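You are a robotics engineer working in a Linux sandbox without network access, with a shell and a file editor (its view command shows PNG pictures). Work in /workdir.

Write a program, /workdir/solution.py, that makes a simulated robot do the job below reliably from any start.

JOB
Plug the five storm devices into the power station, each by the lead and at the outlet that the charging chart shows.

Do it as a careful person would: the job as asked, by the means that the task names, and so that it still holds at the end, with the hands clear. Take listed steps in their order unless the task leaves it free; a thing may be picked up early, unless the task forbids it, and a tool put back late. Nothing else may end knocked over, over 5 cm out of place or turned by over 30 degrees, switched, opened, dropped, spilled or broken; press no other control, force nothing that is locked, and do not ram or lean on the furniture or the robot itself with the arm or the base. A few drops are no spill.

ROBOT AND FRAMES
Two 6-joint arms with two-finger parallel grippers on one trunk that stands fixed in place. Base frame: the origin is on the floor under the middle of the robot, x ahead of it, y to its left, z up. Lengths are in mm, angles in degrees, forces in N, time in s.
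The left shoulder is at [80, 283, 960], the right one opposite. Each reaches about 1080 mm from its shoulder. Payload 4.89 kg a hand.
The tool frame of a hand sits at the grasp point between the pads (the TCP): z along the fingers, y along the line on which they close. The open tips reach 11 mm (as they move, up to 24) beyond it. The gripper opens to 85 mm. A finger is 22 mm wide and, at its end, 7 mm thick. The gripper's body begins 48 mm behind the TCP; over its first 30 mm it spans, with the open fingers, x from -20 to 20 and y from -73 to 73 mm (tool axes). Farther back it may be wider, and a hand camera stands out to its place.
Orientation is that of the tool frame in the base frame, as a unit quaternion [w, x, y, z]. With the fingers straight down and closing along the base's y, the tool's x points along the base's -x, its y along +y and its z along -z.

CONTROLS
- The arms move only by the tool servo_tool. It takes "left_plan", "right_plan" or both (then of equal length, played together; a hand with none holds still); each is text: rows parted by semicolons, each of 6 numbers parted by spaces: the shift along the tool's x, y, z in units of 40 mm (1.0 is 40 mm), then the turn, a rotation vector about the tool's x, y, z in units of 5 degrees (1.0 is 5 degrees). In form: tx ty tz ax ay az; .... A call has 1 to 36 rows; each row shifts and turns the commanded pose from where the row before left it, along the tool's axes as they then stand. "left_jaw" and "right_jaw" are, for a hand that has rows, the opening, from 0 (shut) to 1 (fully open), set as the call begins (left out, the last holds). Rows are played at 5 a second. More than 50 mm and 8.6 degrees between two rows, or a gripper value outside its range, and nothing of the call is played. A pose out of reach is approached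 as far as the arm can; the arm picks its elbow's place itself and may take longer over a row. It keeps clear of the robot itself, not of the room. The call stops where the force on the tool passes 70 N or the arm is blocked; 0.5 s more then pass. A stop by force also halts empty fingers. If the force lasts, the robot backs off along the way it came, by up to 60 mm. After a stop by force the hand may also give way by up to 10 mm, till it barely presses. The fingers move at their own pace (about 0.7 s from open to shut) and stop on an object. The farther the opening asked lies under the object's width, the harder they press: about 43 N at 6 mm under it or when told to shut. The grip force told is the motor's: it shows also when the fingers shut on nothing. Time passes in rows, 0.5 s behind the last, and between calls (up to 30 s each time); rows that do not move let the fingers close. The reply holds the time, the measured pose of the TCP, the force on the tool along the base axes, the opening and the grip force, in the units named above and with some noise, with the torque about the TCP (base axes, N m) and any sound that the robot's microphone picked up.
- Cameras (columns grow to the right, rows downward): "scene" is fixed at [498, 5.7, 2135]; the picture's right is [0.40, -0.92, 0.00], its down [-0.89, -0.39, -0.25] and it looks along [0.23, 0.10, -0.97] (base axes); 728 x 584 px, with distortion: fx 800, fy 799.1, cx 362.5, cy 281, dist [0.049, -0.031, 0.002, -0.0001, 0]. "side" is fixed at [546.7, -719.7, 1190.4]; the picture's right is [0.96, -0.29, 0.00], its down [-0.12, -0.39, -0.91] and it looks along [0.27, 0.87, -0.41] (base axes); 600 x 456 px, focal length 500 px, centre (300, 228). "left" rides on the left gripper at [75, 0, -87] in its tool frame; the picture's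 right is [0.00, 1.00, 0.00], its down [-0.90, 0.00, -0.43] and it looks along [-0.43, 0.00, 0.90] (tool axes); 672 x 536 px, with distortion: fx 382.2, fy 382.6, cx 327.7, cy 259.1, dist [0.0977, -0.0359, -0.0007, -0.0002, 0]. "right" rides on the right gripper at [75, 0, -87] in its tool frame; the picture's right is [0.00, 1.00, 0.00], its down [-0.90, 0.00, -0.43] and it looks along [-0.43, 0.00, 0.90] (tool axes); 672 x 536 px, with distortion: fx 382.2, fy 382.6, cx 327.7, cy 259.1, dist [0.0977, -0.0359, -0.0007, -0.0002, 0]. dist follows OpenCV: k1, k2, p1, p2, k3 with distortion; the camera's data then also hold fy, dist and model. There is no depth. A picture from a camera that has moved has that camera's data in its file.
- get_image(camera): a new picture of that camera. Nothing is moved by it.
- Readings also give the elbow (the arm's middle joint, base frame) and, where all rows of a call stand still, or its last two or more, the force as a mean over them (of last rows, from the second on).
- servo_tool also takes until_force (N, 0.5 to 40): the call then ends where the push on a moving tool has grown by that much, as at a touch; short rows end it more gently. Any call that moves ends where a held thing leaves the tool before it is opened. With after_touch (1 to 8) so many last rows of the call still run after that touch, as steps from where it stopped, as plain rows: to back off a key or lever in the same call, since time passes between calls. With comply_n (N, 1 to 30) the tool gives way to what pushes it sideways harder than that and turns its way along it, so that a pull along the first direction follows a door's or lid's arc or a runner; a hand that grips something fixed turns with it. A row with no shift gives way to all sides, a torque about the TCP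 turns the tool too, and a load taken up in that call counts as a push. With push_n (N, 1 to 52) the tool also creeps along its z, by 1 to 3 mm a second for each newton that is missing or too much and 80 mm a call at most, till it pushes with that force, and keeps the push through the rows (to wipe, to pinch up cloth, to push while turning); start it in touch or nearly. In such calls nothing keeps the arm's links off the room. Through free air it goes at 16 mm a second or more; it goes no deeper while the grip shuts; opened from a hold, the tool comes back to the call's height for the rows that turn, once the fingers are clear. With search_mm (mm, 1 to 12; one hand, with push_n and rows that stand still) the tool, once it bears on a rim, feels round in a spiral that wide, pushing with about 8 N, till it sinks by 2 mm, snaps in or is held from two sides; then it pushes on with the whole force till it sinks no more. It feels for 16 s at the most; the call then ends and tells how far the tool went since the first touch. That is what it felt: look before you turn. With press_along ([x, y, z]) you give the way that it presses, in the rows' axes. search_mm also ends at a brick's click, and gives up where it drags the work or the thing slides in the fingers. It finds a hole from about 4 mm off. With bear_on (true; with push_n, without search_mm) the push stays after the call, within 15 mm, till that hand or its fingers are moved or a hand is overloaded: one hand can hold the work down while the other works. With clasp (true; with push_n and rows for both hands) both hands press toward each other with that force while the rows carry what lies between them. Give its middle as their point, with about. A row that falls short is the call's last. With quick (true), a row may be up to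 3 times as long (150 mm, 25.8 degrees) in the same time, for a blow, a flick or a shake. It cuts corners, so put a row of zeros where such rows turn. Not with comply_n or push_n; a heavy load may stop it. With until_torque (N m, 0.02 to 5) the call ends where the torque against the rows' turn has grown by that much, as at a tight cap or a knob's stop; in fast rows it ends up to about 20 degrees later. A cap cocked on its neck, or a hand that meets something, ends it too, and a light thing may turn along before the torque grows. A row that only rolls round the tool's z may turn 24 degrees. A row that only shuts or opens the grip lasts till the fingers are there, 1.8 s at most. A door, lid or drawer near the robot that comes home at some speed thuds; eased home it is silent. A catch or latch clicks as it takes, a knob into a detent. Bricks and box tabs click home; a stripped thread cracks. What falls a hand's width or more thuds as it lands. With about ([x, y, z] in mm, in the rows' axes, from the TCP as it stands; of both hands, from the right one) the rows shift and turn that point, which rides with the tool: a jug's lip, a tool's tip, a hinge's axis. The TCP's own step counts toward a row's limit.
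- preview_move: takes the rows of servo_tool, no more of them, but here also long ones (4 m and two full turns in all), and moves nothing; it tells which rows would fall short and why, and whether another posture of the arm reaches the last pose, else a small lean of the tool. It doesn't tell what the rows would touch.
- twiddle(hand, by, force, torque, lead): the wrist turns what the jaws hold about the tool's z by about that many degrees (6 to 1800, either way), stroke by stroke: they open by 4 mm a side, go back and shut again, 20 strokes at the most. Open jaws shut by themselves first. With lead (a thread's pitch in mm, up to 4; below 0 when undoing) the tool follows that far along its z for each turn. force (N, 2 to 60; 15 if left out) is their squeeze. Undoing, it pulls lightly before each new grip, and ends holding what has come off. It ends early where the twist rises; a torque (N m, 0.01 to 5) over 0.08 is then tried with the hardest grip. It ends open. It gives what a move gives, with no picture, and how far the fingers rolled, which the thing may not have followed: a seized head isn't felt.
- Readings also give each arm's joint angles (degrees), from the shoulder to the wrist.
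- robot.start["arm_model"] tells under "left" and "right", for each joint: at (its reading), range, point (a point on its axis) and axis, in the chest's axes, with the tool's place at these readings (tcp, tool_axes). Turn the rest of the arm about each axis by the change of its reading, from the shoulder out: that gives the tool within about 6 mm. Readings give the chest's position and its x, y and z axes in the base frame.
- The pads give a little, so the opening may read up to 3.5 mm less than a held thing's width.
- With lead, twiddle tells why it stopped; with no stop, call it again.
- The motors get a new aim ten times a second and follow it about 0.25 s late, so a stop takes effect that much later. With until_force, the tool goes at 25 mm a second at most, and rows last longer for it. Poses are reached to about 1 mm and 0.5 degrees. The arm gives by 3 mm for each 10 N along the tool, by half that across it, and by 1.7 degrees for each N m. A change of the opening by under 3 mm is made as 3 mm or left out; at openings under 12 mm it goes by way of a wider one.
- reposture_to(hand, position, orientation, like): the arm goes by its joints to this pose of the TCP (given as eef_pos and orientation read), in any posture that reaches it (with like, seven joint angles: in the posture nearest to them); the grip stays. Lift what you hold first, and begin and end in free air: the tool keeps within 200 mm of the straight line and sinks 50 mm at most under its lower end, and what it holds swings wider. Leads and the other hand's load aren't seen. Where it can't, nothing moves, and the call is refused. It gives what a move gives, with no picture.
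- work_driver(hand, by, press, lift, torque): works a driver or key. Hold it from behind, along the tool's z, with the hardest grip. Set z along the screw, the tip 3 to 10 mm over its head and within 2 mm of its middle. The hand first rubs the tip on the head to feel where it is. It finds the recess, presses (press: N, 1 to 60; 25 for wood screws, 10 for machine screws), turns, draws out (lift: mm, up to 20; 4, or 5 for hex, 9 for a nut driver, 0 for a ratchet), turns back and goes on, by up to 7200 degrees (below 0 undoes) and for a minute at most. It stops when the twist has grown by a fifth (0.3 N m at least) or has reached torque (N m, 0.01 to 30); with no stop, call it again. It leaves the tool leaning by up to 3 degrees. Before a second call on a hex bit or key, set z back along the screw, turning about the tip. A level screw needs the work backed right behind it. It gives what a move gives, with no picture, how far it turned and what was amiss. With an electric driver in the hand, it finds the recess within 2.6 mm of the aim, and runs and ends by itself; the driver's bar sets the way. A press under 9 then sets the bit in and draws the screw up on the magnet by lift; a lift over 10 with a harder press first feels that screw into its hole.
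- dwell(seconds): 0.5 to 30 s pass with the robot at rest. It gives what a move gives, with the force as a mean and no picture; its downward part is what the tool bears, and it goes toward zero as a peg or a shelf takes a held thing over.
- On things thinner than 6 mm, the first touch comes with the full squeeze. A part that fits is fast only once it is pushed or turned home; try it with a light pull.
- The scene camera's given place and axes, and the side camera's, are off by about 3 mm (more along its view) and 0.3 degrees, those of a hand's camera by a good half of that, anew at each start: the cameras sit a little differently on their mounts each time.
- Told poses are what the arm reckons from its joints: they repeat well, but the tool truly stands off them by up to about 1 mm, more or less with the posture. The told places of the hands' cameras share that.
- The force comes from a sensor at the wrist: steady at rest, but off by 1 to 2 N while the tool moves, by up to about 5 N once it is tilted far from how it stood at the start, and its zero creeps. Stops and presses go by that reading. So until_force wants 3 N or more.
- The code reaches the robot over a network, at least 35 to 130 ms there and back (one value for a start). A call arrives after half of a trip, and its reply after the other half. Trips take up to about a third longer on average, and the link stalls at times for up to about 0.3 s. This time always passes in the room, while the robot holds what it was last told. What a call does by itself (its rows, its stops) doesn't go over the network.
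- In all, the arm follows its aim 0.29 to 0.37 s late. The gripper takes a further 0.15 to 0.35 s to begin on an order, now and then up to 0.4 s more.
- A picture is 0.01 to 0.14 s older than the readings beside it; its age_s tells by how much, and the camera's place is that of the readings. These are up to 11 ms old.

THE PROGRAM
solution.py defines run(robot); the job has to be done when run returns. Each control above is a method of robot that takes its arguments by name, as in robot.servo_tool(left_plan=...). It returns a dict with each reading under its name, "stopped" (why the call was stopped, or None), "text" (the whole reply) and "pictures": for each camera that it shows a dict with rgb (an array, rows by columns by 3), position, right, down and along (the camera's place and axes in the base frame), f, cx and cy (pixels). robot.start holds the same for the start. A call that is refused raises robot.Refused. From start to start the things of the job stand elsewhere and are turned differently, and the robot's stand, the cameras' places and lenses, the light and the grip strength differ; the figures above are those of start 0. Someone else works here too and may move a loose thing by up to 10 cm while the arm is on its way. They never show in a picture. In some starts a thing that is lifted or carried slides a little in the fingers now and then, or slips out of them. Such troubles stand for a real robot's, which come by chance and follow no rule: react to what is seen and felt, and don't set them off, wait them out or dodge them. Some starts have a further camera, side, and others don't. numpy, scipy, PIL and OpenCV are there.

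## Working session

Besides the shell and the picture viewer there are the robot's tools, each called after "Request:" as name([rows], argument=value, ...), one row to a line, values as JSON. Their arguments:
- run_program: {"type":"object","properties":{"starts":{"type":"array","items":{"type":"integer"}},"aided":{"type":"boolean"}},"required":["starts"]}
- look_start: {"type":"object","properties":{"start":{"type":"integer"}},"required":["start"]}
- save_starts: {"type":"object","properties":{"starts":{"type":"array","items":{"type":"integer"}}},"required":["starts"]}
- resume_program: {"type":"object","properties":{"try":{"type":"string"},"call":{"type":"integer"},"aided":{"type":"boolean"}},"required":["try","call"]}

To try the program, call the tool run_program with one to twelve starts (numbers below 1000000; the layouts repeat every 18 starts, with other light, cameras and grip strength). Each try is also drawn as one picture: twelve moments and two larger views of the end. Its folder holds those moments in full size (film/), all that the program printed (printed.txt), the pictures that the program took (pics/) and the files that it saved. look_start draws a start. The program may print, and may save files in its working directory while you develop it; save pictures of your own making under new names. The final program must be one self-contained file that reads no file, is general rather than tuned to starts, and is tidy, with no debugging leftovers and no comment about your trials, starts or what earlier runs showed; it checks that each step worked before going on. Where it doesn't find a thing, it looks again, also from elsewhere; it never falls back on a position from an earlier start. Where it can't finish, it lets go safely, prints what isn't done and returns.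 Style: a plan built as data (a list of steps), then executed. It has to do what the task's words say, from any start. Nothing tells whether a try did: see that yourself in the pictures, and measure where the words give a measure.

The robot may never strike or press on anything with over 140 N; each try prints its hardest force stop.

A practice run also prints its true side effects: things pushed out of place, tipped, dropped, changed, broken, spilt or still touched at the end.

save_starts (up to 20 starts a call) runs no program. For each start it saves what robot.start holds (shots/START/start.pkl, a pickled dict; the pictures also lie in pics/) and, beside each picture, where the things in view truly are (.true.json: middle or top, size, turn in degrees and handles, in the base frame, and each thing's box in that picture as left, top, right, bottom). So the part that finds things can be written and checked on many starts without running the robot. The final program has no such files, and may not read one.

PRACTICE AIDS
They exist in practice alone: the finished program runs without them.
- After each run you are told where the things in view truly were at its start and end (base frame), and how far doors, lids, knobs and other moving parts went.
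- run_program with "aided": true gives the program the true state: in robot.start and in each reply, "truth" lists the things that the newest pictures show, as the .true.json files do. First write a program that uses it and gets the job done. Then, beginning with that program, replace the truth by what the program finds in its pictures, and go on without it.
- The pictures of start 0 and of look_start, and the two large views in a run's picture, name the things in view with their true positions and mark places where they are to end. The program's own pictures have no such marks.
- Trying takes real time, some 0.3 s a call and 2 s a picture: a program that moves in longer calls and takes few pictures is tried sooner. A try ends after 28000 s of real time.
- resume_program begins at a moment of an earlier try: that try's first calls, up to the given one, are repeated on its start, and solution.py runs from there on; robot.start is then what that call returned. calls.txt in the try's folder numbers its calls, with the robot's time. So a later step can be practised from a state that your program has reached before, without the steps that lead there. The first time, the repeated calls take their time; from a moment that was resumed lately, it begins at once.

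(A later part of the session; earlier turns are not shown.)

Request:
run_program(starts=[43,44,46,56,57,58,59,60,63,66,69,71], aided=true)

```text
start 43: the program ran to its end; ended at 1129 s after 655 calls; force stops 0; side effects: none; picture: runs/031_start43/film.png
truly, at the start (base frame, mm): red lead middle [784.0, 82.0, 742.0]; red wide plug middle [776.0, -160.0, 745.0], turned 178.0 degrees; red narrow plug middle [791.0, 322.0, 745.0], turned -2.0 degrees; blue lead middle [804.0, -123.0, 742.0]; blue wide plug middle [812.0, 148.0, 745.0], turned -2.0 degrees; blue narrow plug middle [795.0, -393.0, 745.0], turned 178.0 degrees; green lead middle [749.0, -177.0, 742.0]; green wide plug middle [701.0, 119.0, 745.0], turned 9.0 degrees; green narrow plug middle [794.0, -472.0, 745.0], turned -170.0 degrees; white lead middle [666.0, 3.0, 742.0]; white round plug middle [642.0, -298.0, 746.0], turned 175.0 degrees; white round plug middle [692.0, 303.0, 746.0], turned -5.0 degrees; orange lead middle [728.0, -158.0, 743.0]; orange round plug middle [775.0, 56.0, 746.0], turned -7.0 degrees; orange round plug middle [707.0, -376.0, 746.0], turned 178.0 degrees; searchlight middle [877.0, -288.0, 794.0], turned -89.0 degrees
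truly, at the end (base frame, mm): red lead middle [739.0, 107.0, 756.0]; red wide plug middle [856.0, 64.0, 786.0], turned -89.0 degrees; red narrow plug middle [855.0, 170.0, 770.0], turned -90.0 degrees; blue lead middle [740.0, -134.0, 751.0]; blue wide plug middle [856.0, 23.0, 786.0], turned -91.0 degrees; blue narrow plug middle [855.0, -202.0, 762.0], turned -89.0 degrees; green lead middle [730.0, -203.0, 752.0]; green wide plug middle [856.0, -19.0, 786.0], turned -90.0 degrees; green narrow plug middle [855.0, -375.0, 763.0], turned -90.0 degrees; white lead middle [757.0, 98.0, 755.0]; white round plug middle [857.0, -62.0, 786.0], turned -89.0 degrees; white round plug middle [857.0, 332.0, 764.0], turned -89.0 degrees; orange lead middle [752.0, -171.0, 757.0]; orange round plug middle [857.0, -103.0, 786.0], turned -91.0 degrees; orange round plug middle [857.0, -288.0, 766.0], turned -90.0 degrees
connected 11111101111111111111 {'shift': '11111111111', 'grasp': '111111111111111111111', 'push': '1111111111', 'find_leads': '1'} t 1129.3 pics 87 wall 2220

start 44: the program ran to its end; ended at 1181 s after 665 calls; force stops 0; side effects: none; picture: runs/031_start44/film.png
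truly, at the start (base frame, mm): red lead middle [735.0, 118.0, 742.0]; red wide plug middle [775.0, -120.0, 745.0], turned -171.0 degrees; red narrow plug middle [695.0, 355.0, 745.0], turned 9.0 degrees; blue lead middle [804.0, -136.0, 742.0]; blue wide plug middle [817.0, 135.0, 745.0], turned -3.0 degrees; blue narrow plug middle [793.0, -406.0, 745.0], turned 177.0 degrees; green lead middle [722.0, -8.0, 742.0]; green wide plug middle [691.0, 292.0, 745.0], turned 6.0 degrees; green narrow plug middle [754.0, -307.0, 745.0], turned -174.0 degrees; white lead middle [677.0, 69.0, 742.0]; white round plug middle [730.0, -228.0, 746.0], turned -170.0 degrees; white round plug middle [626.0, 367.0, 746.0], turned 10.0 degrees; orange lead middle [686.0, -151.0, 742.0]; orange round plug middle [661.0, 70.0, 746.0], turned 7.0 degrees; orange round plug middle [713.0, -371.0, 746.0], turned -173.0 degrees; battery fan middle [865.0, 323.0, 821.0], turned -90.0 degrees
truly, at the end (base frame, mm): red lead middle [733.0, 110.0, 754.0]; red wide plug middle [856.0, 64.0, 785.0], turned -87.0 degrees; red narrow plug middle [855.0, 170.0, 770.0], turned -90.0 degrees; blue lead middle [725.0, -99.0, 752.0]; blue wide plug middle [856.0, 22.0, 786.0], turned -90.0 degrees; blue narrow plug middle [855.0, -202.0, 762.0], turned -90.0 degrees; green lead middle [738.0, -169.0, 750.0]; green wide plug middle [856.0, -20.0, 786.0], turned -90.0 degrees; green narrow plug middle [855.0, -379.0, 763.0], turned -91.0 degrees; white lead middle [789.0, 83.0, 768.0]; white round plug middle [855.0, 309.0, 764.0], turned 99.0 degrees; white round plug middle [857.0, -61.0, 786.0], turned -91.0 degrees; orange lead middle [797.0, -132.0, 770.0]; orange round plug middle [857.0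, -103.0, 786.0], turned -92.0 degrees; orange round plug middle [857.0, -289.0, 766.0], turned -91.0 degrees
connected 11111111111111111111 {'tow': '1', 'shift': '11111111', 'grasp': '1111101111111111111', 'push': '1111111111', 'find_leads': '111'} t 1180.7 pics 102 wall 2301

start 46: the program ran to its end; ended at 985 s after 582 calls; force stops 0; side effects: none; picture: runs/031_start46/film.png
truly, at the start (base frame, mm): red lead middle [788.0, 80.0, 742.0]; red wide plug middle [767.0, -160.0, 745.0], turned 171.0 degrees; red narrow plug middle [792.0, 320.0, 745.0], turned 0.0 degrees; blue lead middle [800.0, -104.0, 742.0]; blue wide plug middle [809.0, 168.0, 745.0], turned -2.0 degrees; blue narrow plug middle [781.0, -373.0, 746.0], turned 169.0 degrees; green lead middle [749.0, -72.0, 743.0]; green wide plug middle [745.0, 227.0, 745.0], turned -3.0 degrees; green narrow plug middle [735.0, -370.0, 745.0], turned -180.0 degrees; white lead middle [653.0, -19.0, 742.0]; white round plug middle [618.0, -319.0, 746.0], turned 173.0 degrees; white round plug middle [689.0, 281.0, 746.0], turned -7.0 degrees; orange lead middle [758.0, -237.0, 742.0]; orange round plug middle [692.0, -26.0, 746.0], turned 10.0 degrees; orange round plug middle [820.0, -449.0, 746.0], turned -167.0 degrees; searchlight middle [897.0, -286.0, 794.0], turned -83.0 degrees
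truly, at the end (base frame, mm): red lead middle [741.0, 92.0, 755.0]; red wide plug middle [856.0, 68.0, 786.0], turned -89.0 degrees; red narrow plug middle [855.0, 166.0, 770.0], turned -90.0 degrees; blue lead middle [726.0, -99.0, 751.0]; blue wide plug middle [856.0, 26.0, 786.0], turned -90.0 degrees; blue narrow plug middle [855.0, -202.0, 762.0], turned -90.0 degrees; green lead middle [753.0, -144.0, 752.0]; green wide plug middle [856.0, -16.0, 786.0], turned -91.0 degrees; green narrow plug middle [854.0, -374.0, 763.0], turned -91.0 degrees; white lead middle [755.0, 99.0, 758.0]; white round plug middle [857.0, -58.0, 786.0], turned -89.0 degrees; white round plug middle [856.0, 330.0, 764.0], turned -90.0 degrees; orange lead middle [752.0, -174.0, 757.0]; orange round plug middle [857.0, -99.0, 786.0], turned -91.0 degrees; orange round plug middle [857.0, -288.0, 766.0], turned -90.0 degrees
connected 11111111111111111111 {'tow': '1', 'shift': '111111', 'grasp': '1111111111111111', 'push': '1111111111', 'find_leads': '1'} t 984.6 pics 85 wall 2143

start 56: the program ran to its end; ended at 844 s after 488 calls; force stops 0; side effects: none; picture: runs/031_start56/film.png
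truly, at the start (base frame, mm): red lead middle [752.0, 116.0, 742.0]; red wide plug middle [795.0, -119.0, 747.0], turned -175.0 degrees; red narrow plug middle [703.0, 351.0, 745.0], turned 10.0 degrees; blue lead middle [803.0, -59.0, 742.0]; blue wide plug middle [813.0, 212.0, 745.0], turned -2.0 degrees; blue narrow plug middle [773.0, -326.0, 746.0], turned 159.0 degrees; green lead middle [780.0, -218.0, 742.0]; green wide plug middle [780.0, 82.0, 748.0], turned -7.0 degrees; green narrow plug middle [815.0, -515.0, 745.0], turned -175.0 degrees; white lead middle [703.0, -13.0, 743.0]; white round plug middle [637.0, -304.0, 746.0], turned 166.0 degrees; white round plug middle [759.0, 280.0, 746.0], turned -1.0 degrees; orange lead middle [656.0, -182.0, 742.0]; orange round plug middle [628.0, 37.0, 746.0], turned 8.0 degrees; orange round plug middle [690.0, -399.0, 746.0], turned -179.0 degrees; weather radio middle [876.0, 173.0, 810.0], turned -97.0 degrees
truly, at the end (base frame, mm): red lead middle [747.0, 97.0, 757.0]; red wide plug middle [856.0, 53.0, 786.0], turned -90.0 degrees; red narrow plug middle [856.0, 147.0, 770.0], turned -90.0 degrees; blue lead middle [785.0, -66.0, 751.0]; blue wide plug middle [856.0, 11.0, 786.0], turned -91.0 degrees; blue narrow plug middle [855.0, -202.0, 762.0], turned 90.0 degrees; green lead middle [727.0, -222.0, 751.0]; green wide plug middle [856.0, -31.0, 786.0], turned -89.0 degrees; green narrow plug middle [855.0, -398.0, 763.0], turned -90.0 degrees; white lead middle [737.0, 120.0, 753.0]; white round plug middle [857.0, -73.0, 786.0], turned -90.0 degrees; white round plug middle [857.0, 331.0, 764.0], turned -90.0 degrees; orange lead middle [744.0, -200.0, 757.0]; orange round plug middle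 [857.0, -115.0, 786.0], turned -90.0 degrees; orange round plug middle [856.0, -286.0, 766.0], turned -91.0 degrees
connected 11111111111111111111 {'shift': '1', 'grasp': '11111111111', 'push': '1111111111', 'find_leads': '11'} t 843.6 pics 83 wall 1569

start 57: the program ran to its end; ended at 822 s after 497 calls; force stops 0; side effects: none; picture: runs/031_start57/film.png
truly, at the start (base frame, mm): red lead middle [792.0, 118.0, 742.0]; red wide plug middle [772.0, -122.0, 745.0], turned 178.0 degrees; red narrow plug middle [807.0, 358.0, 745.0], turned -1.0 degrees; blue lead middle [809.0, 0.0, 742.0]; blue wide plug middle [833.0, 270.0, 745.0], turned -10.0 degrees; blue narrow plug middle [801.0, -270.0, 745.0], turned 180.0 degrees; green lead middle [717.0, -41.0, 743.0]; green wide plug middle [652.0, 253.0, 745.0], turned 12.0 degrees; green narrow plug middle [782.0, -334.0, 745.0], turned -168.0 degrees; white lead middle [727.0, -21.0, 742.0]; white round plug middle [723.0, -311.0, 746.0], turned -158.0 degrees; white round plug middle [725.0, 276.0, 746.0], turned -2.0 degrees; orange lead middle [650.0, -207.0, 742.0]; orange round plug middle [635.0, 15.0, 746.0], turned 4.0 degrees; orange round plug middle [666.0, -428.0, 746.0], turned -176.0 degrees; weather radio middle [895.0, 195.0, 810.0], turned -90.0 degrees
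truly, at the end (base frame, mm): red lead middle [741.0, 87.0, 756.0]; red wide plug middle [856.0, 63.0, 786.0], turned -89.0 degrees; red narrow plug middle [855.0, 170.0, 770.0], turned -90.0 degrees; blue lead middle [736.0, -52.0, 755.0]; blue wide plug middle [856.0, 22.0, 786.0], turned -91.0 degrees; blue narrow plug middle [855.0, -191.0, 762.0], turned -91.0 degrees; green lead middle [754.0, -154.0, 752.0]; green wide plug middle [856.0, -19.0, 786.0], turned -91.0 degrees; green narrow plug middle [855.0, -380.0, 763.0], turned -91.0 degrees; white lead middle [759.0, 99.0, 752.0]; white round plug middle [857.0, -62.0, 786.0], turned -89.0 degrees; white round plug middle [857.0, 336.0, 764.0], turned -90.0 degrees; orange lead middle [747.0, -199.0, 757.0]; orange round plug middle [857.0, -104.0, 786.0], turned -90.0 degrees; orange round plug middle [856.0, -300.0, 766.0], turned -90.0 degrees
connected 11111111111111111111 {'tow': '1', 'shift': '011', 'grasp': '111111111111', 'push': '1111111111', 'find_leads': '1'} t 822.3 pics 79 wall 1633

start 58: the program ran to its end; ended at 1024 s after 594 calls; force stops 0; side effects: none; picture: runs/031_start58/film.png
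truly, at the start (base frame, mm): red lead middle [772.0, 181.0, 742.0]; red wide plug middle [793.0, -59.0, 745.0], turned -175.0 degrees; red narrow plug middle [751.0, 421.0, 745.0], turned 5.0 degrees; blue lead middle [813.0, -57.0, 742.0]; blue wide plug middle [814.0, 214.0, 745.0], turned 0.0 degrees; blue narrow plug middle [813.0, -327.0, 745.0], turned 180.0 degrees; green lead middle [768.0, -9.0, 742.0]; green wide plug middle [748.0, 291.0, 747.0], turned 5.0 degrees; green narrow plug middle [778.0, -309.0, 745.0], turned -178.0 degrees; white lead middle [663.0, -46.0, 742.0]; white round plug middle [616.0, -341.0, 746.0], turned 175.0 degrees; white round plug middle [694.0, 251.0, 746.0], turned -7.0 degrees; orange lead middle [665.0, -199.0, 743.0]; orange round plug middle [631.0, 20.0, 746.0], turned 8.0 degrees; orange round plug middle [697.0, -419.0, 746.0], turned -171.0 degrees
truly, at the end (base frame, mm): red lead middle [734.0, 121.0, 754.0]; red wide plug middle [856.0, 64.0, 786.0], turned -89.0 degrees; red narrow plug middle [855.0, 178.0, 770.0], turned -90.0 degrees; blue lead middle [736.0, -61.0, 752.0]; blue wide plug middle [856.0, 23.0, 786.0], turned -91.0 degrees; blue narrow plug middle [855.0, -209.0, 762.0], turned -91.0 degrees; green lead middle [731.0, -184.0, 752.0]; green wide plug middle [856.0, -20.0, 786.0], turned -90.0 degrees; green narrow plug middle [855.0, -385.0, 763.0], turned -91.0 degrees; white lead middle [756.0, 103.0, 758.0]; white round plug middle [857.0, -62.0, 786.0], turned -89.0 degrees; white round plug middle [857.0, 337.0, 764.0], turned -89.0 degrees; orange lead middle [754.0, -171.0, 756.0]; orange round plug middle [857.0, -103.0, 786.0], turned -92.0 degrees; orange round plug middle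 [857.0, -291.0, 766.0], turned -89.0 degrees
connected 11111111111111111111 {'shift': '111111', 'grasp': '1111111111111111', 'push': '01111111111', 'find_leads': '11'} t 1024.4 pics 89 wall 2085

start 59: the program ran to its end; ended at 926 s after 541 calls; force stops 0; side effects: none; picture: runs/031_start59/film.png
truly, at the start (base frame, mm): red lead middle [789.0, 124.0, 742.0]; red wide plug middle [779.0, -118.0, 745.0], turned 178.0 degrees; red narrow plug middle [799.0, 364.0, 745.0], turned -2.0 degrees; blue lead middle [822.0, -136.0, 742.0]; blue wide plug middle [828.0, 135.0, 745.0], turned -1.0 degrees; blue narrow plug middle [816.0, -406.0, 745.0], turned 179.0 degrees; green lead middle [731.0, -126.0, 742.0]; green wide plug middle [706.0, 171.0, 745.0], turned 7.0 degrees; green narrow plug middle [769.0, -422.0, 745.0], turned -174.0 degrees; white lead middle [748.0, -48.0, 743.0]; white round plug middle [724.0, -348.0, 746.0], turned 175.0 degrees; white round plug middle [770.0, 253.0, 746.0], turned -4.0 degrees; orange lead middle [662.0, -228.0, 742.0]; orange round plug middle [638.0, -7.0, 746.0], turned 6.0 degrees; orange round plug middle [687.0, -448.0, 746.0], turned -174.0 degrees; weather radio middle [888.0, 195.0, 810.0], turned -91.0 degrees
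truly, at the end (base frame, mm): red lead middle [736.0, 126.0, 754.0]; red wide plug middle [856.0, 54.0, 786.0], turned -89.0 degrees; red narrow plug middle [855.0, 171.0, 770.0], turned -91.0 degrees; blue lead middle [729.0, -99.0, 752.0]; blue wide plug middle [856.0, 13.0, 786.0], turned -90.0 degrees; blue narrow plug middle [855.0, -205.0, 762.0], turned -90.0 degrees; green lead middle [724.0, -204.0, 753.0]; green wide plug middle [856.0, -29.0, 786.0], turned -90.0 degrees; green narrow plug middle [855.0, -388.0, 763.0], turned -91.0 degrees; white lead middle [742.0, 130.0, 754.0]; white round plug middle [857.0, -71.0, 786.0], turned -90.0 degrees; white round plug middle [857.0, 346.0, 764.0], turned -90.0 degrees; orange lead middle [745.0, -201.0, 757.0]; orange round plug middle [857.0, -113.0, 786.0], turned -90.0 degrees; orange round plug middle [856.0, -292.0, 766.0], turned -89.0 degrees
connected 11111111111111111111 {'tow': '1', 'shift': '0111', 'grasp': '1111111111111', 'push': '1111111111', 'find_leads': '1'} t 926.2 pics 84 wall 1784

start 60: the program ran to its end; ended at 943 s after 544 calls; force stops 0; side effects: none; picture: runs/031_start60/film.png
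truly, at the start (base frame, mm): red lead middle [783.0, 202.0, 743.0]; red wide plug middle [809.0, -36.0, 748.0], turned -169.0 degrees; red narrow plug middle [792.0, 440.0, 745.0], turned -1.0 degrees; blue lead middle [816.0, -56.0, 742.0]; blue wide plug middle [823.0, 215.0, 745.0], turned -1.0 degrees; blue narrow plug middle [810.0, -326.0, 745.0], turned 179.0 degrees; green lead middle [780.0, 45.0, 742.0]; green wide plug middle [807.0, 344.0, 745.0], turned -2.0 degrees; green narrow plug middle [763.0, -253.0, 745.0], turned 175.0 degrees; white lead middle [701.0, 126.0, 742.0]; white round plug middle [734.0, -174.0, 746.0], turned -174.0 degrees; white round plug middle [670.0, 426.0, 746.0], turned 6.0 degrees; orange lead middle [621.0, -61.0, 742.0]; orange round plug middle [637.0, 161.0, 746.0], turned -4.0 degrees; orange round plug middle [607.0, -282.0, 746.0], turned 176.0 degrees; weather radio middle [895.0, 295.0, 810.0], turned -90.0 degrees
truly, at the end (base frame, mm): red lead middle [742.0, 200.0, 756.0]; red wide plug middle [856.0, 169.0, 786.0], turned -89.0 degrees; red narrow plug middle [855.0, 270.0, 770.0], turned -90.0 degrees; blue lead middle [727.0, -7.0, 752.0]; blue wide plug middle [856.0, 128.0, 786.0], turned -90.0 degrees; blue narrow plug middle [855.0, -107.0, 762.0], turned -90.0 degrees; green lead middle [751.0, -47.0, 752.0]; green wide plug middle [856.0, 86.0, 786.0], turned -91.0 degrees; green narrow plug middle [855.0, -270.0, 763.0], turned -90.0 degrees; white lead middle [737.0, 237.0, 753.0]; white round plug middle [857.0, 44.0, 786.0], turned -90.0 degrees; white round plug middle [857.0, 450.0, 764.0], turned -91.0 degrees; orange lead middle [746.0, -89.0, 758.0]; orange round plug middle [857.0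, 2.0, 786.0], turned -90.0 degrees; orange round plug middle [857.0, -190.0, 766.0], turned -90.0 degrees
connected 11111111111111111111 {'tow': '1', 'shift': '01111', 'grasp': '11111111111111', 'push': '1111111111', 'find_leads': '1'} t 943.0 pics 83 wall 1758

start 63: the program ran to its end; ended at 963 s after 543 calls; force stops 0; side effects: none; picture: runs/031_start63/film.png
truly, at the start (base frame, mm): red lead middle [815.0, 150.0, 742.0]; red wide plug middle [769.0, -80.0, 746.0], turned 151.0 degrees; red narrow plug middle [834.0, 388.0, 745.0], turned -7.0 degrees; blue lead middle [770.0, -54.0, 743.0]; blue wide plug middle [834.0, 209.0, 746.0], turned -12.0 degrees; blue narrow plug middle [723.0, -318.0, 745.0], turned 168.0 degrees; green lead middle [802.0, -194.0, 742.0]; green wide plug middle [771.0, 105.0, 745.0], turned 0.0 degrees; green narrow plug middle [836.0, -493.0, 745.0], turned -174.0 degrees; white lead middle [706.0, 126.0, 742.0]; white round plug middle [718.0, -176.0, 746.0], turned -178.0 degrees; white round plug middle [695.0, 428.0, 746.0], turned 2.0 degrees; orange lead middle [646.0, -134.0, 742.0]; orange round plug middle [613.0, 85.0, 746.0], turned 9.0 degrees; orange round plug middle [680.0, -353.0, 746.0], turned -171.0 degrees; searchlight middle [899.0, -286.0, 794.0], turned -80.0 degrees
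truly, at the end (base frame, mm): red lead middle [747.0, 73.0, 764.0]; red wide plug middle [856.0, 51.0, 786.0], turned -89.0 degrees; red narrow plug middle [855.0, 156.0, 770.0], turned -90.0 degrees; blue lead middle [736.0, -81.0, 762.0]; blue wide plug middle [856.0, 10.0, 786.0], turned -91.0 degrees; blue narrow plug middle [855.0, -202.0, 762.0], turned -90.0 degrees; green lead middle [728.0, -212.0, 751.0]; green wide plug middle [856.0, -32.0, 786.0], turned -90.0 degrees; green narrow plug middle [855.0, -393.0, 763.0], turned -90.0 degrees; white lead middle [736.0, 125.0, 756.0]; white round plug middle [855.0, -74.0, 786.0], turned -90.0 degrees; white round plug middle [857.0, 335.0, 764.0], turned -90.0 degrees; orange lead middle [744.0, -202.0, 757.0]; orange round plug middle [857.0, -116.0, 786.0], turned -90.0 degrees; orange round plug middle [857.0, -284.0, 766.0], turned -91.0 degrees
connected 11111111111111111111 {'tow': '1', 'shift': '0111', 'grasp': '1111111111111', 'push': '1111111111', 'find_leads': '1'} t 962.9 pics 83 wall 1758

start 66: the program ran to its end; ended at 927 s after 555 calls; force stops 0; side effects: none; picture: runs/031_start66/film.png
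truly, at the start (base frame, mm): red lead middle [773.0, 125.0, 742.0]; red wide plug middle [772.0, -116.0, 745.0], turned 180.0 degrees; red narrow plug middle [775.0, 365.0, 745.0], turned 0.0 degrees; blue lead middle [802.0, -64.0, 743.0]; blue wide plug middle [819.0, 206.0, 745.0], turned -4.0 degrees; blue narrow plug middle [781.0, -333.0, 745.0], turned 175.0 degrees; green lead middle [802.0, -110.0, 742.0]; green wide plug middle [764.0, 189.0, 748.0], turned 10.0 degrees; green narrow plug middle [834.0, -408.0, 745.0], turned -173.0 degrees; white lead middle [678.0, 56.0, 742.0]; white round plug middle [650.0, -244.0, 746.0], turned 176.0 degrees; white round plug middle [708.0, 356.0, 746.0], turned -6.0 degrees; orange lead middle [637.0, -174.0, 742.0]; orange round plug middle [626.0, 48.0, 746.0], turned 3.0 degrees; orange round plug middle [653.0, -395.0, 746.0], turned -175.0 degrees; weather radio middle [873.0, 199.0, 810.0], turned -87.0 degrees
truly, at the end (base frame, mm): red lead middle [743.0, 100.0, 757.0]; red wide plug middle [856.0, 72.0, 786.0], turned -89.0 degrees; red narrow plug middle [855.0, 174.0, 770.0], turned -90.0 degrees; blue lead middle [741.0, -78.0, 752.0]; blue wide plug middle [856.0, 30.0, 786.0], turned -91.0 degrees; blue narrow plug middle [855.0, -194.0, 762.0], turned -90.0 degrees; green lead middle [758.0, -157.0, 752.0]; green wide plug middle [856.0, -11.0, 786.0], turned -91.0 degrees; green narrow plug middle [855.0, -388.0, 763.0], turned -90.0 degrees; white lead middle [731.0, 136.0, 752.0]; white round plug middle [857.0, -54.0, 786.0], turned -90.0 degrees; white round plug middle [857.0, 333.0, 764.0], turned -90.0 degrees; orange lead middle [747.0, -191.0, 757.0]; orange round plug middle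 [857.0, -96.0, 786.0], turned -90.0 degrees; orange round plug middle [857.0, -295.0, 766.0], turned -90.0 degrees
connected 11111111111111111111 {'shift': '1111', 'grasp': '11111111111111', 'push': '1111111111', 'find_leads': '1'} t 927.5 pics 82 wall 1656

start 69: the program ran to its end; ended at 958 s after 551 calls; force stops 0; side effects: none; picture: runs/031_start69/film.png
truly, at the start (base frame, mm): red lead middle [843.0, 299.0, 742.0]; red wide plug middle [832.0, 58.0, 745.0], turned 178.0 degrees; red narrow plug middle [853.0, 539.0, 745.0], turned -2.0 degrees; blue lead middle [870.0, 59.0, 742.0]; blue wide plug middle [872.0, 330.0, 745.0], turned 0.0 degrees; blue narrow plug middle [870.0, -211.0, 745.0], turned 180.0 degrees; green lead middle [803.0, 88.0, 742.0]; green wide plug middle [797.0, 389.0, 745.0], turned 1.0 degrees; green narrow plug middle [812.0, -212.0, 745.0], turned -179.0 degrees; white lead middle [705.0, 146.0, 743.0]; white round plug middle [678.0, -153.0, 746.0], turned 173.0 degrees; white round plug middle [749.0, 442.0, 746.0], turned -7.0 degrees; orange lead middle [741.0, 90.0, 742.0]; orange round plug middle [705.0, 308.0, 746.0], turned 4.0 degrees; orange round plug middle [774.0, -129.0, 746.0], turned -171.0 degrees
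truly, at the end (base frame, mm): red lead middle [789.0, 268.0, 756.0]; red wide plug middle [906.0, 207.0, 786.0], turned -89.0 degrees; red narrow plug middle [906.0, 297.0, 770.0], turned -90.0 degrees; blue lead middle [779.0, 43.0, 752.0]; blue wide plug middle [906.0, 165.0, 786.0], turned -90.0 degrees; blue narrow plug middle [905.0, -49.0, 762.0], turned -90.0 degrees; green lead middle [777.0, -28.0, 752.0]; green wide plug middle [906.0, 123.0, 786.0], turned -91.0 degrees; green narrow plug middle [905.0, -225.0, 763.0], turned -91.0 degrees; white lead middle [782.0, 278.0, 754.0]; white round plug middle [907.0, 81.0, 786.0], turned -90.0 degrees; white round plug middle [907.0, 476.0, 764.0], turned -90.0 degrees; orange lead middle [795.0, -54.0, 757.0]; orange round plug middle [907.0, 39.0, 786.0], turned -90.0 degrees; orange round plug middle [906.0, -140.0, 766.0], turned -88.0 degrees
connected 11111111111111111111 {'tow': '1', 'shift': '01111', 'grasp': '11111111111111', 'push': '1111111111', 'find_leads': '1'} t 957.8 pics 82 wall 1833

start 71: the program ran to its end; ended at 996 s after 562 calls; force stops 0; side effects: none; picture: runs/031_start71/film.png
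truly, at the start (base frame, mm): red lead middle [788.0, 144.0, 742.0]; red wide plug middle [785.0, -98.0, 745.0], turned 179.0 degrees; red narrow plug middle [792.0, 384.0, 745.0], turned -1.0 degrees; blue lead middle [813.0, -107.0, 742.0]; blue wide plug middle [815.0, 165.0, 745.0], turned 0.0 degrees; blue narrow plug middle [811.0, -377.0, 745.0], turned 180.0 degrees; green lead middle [721.0, -146.0, 742.0]; green wide plug middle [684.0, 153.0, 745.0], turned 7.0 degrees; green narrow plug middle [759.0, -444.0, 745.0], turned -173.0 degrees; white lead middle [739.0, 147.0, 742.0]; white round plug middle [729.0, -155.0, 746.0], turned -178.0 degrees; white round plug middle [756.0, 448.0, 746.0], turned -3.0 degrees; orange lead middle [665.0, -209.0, 742.0]; orange round plug middle [670.0, 13.0, 746.0], turned -1.0 degrees; orange round plug middle [661.0, -431.0, 746.0], turned 179.0 degrees; searchlight middle [895.0, -281.0, 794.0], turned -85.0 degrees
truly, at the end (base frame, mm): red lead middle [733.0, 112.0, 757.0]; red wide plug middle [856.0, 68.0, 786.0], turned -90.0 degrees; red narrow plug middle [855.0, 161.0, 770.0], turned -91.0 degrees; blue lead middle [730.0, -112.0, 753.0]; blue wide plug middle [856.0, 27.0, 786.0], turned -90.0 degrees; blue narrow plug middle [855.0, -197.0, 762.0], turned -90.0 degrees; green lead middle [731.0, -168.0, 752.0]; green wide plug middle [856.0, -15.0, 786.0], turned -90.0 degrees; green narrow plug middle [855.0, -369.0, 763.0], turned -90.0 degrees; white lead middle [734.0, 147.0, 753.0]; white round plug middle [857.0, -58.0, 786.0], turned -90.0 degrees; white round plug middle [857.0, 335.0, 764.0], turned -90.0 degrees; orange lead middle [745.0, -187.0, 759.0]; orange round plug middle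 [856.0, -100.0, 786.0], turned -90.0 degrees; orange round plug middle [857.0, -283.0, 766.0], turned -91.0 degrees
connected 11111111111111111111 {'shift': '1111', 'grasp': '11111111111111', 'push': '1111111111', 'find_leads': '11'} t 996.4 pics 87 wall 1804
```

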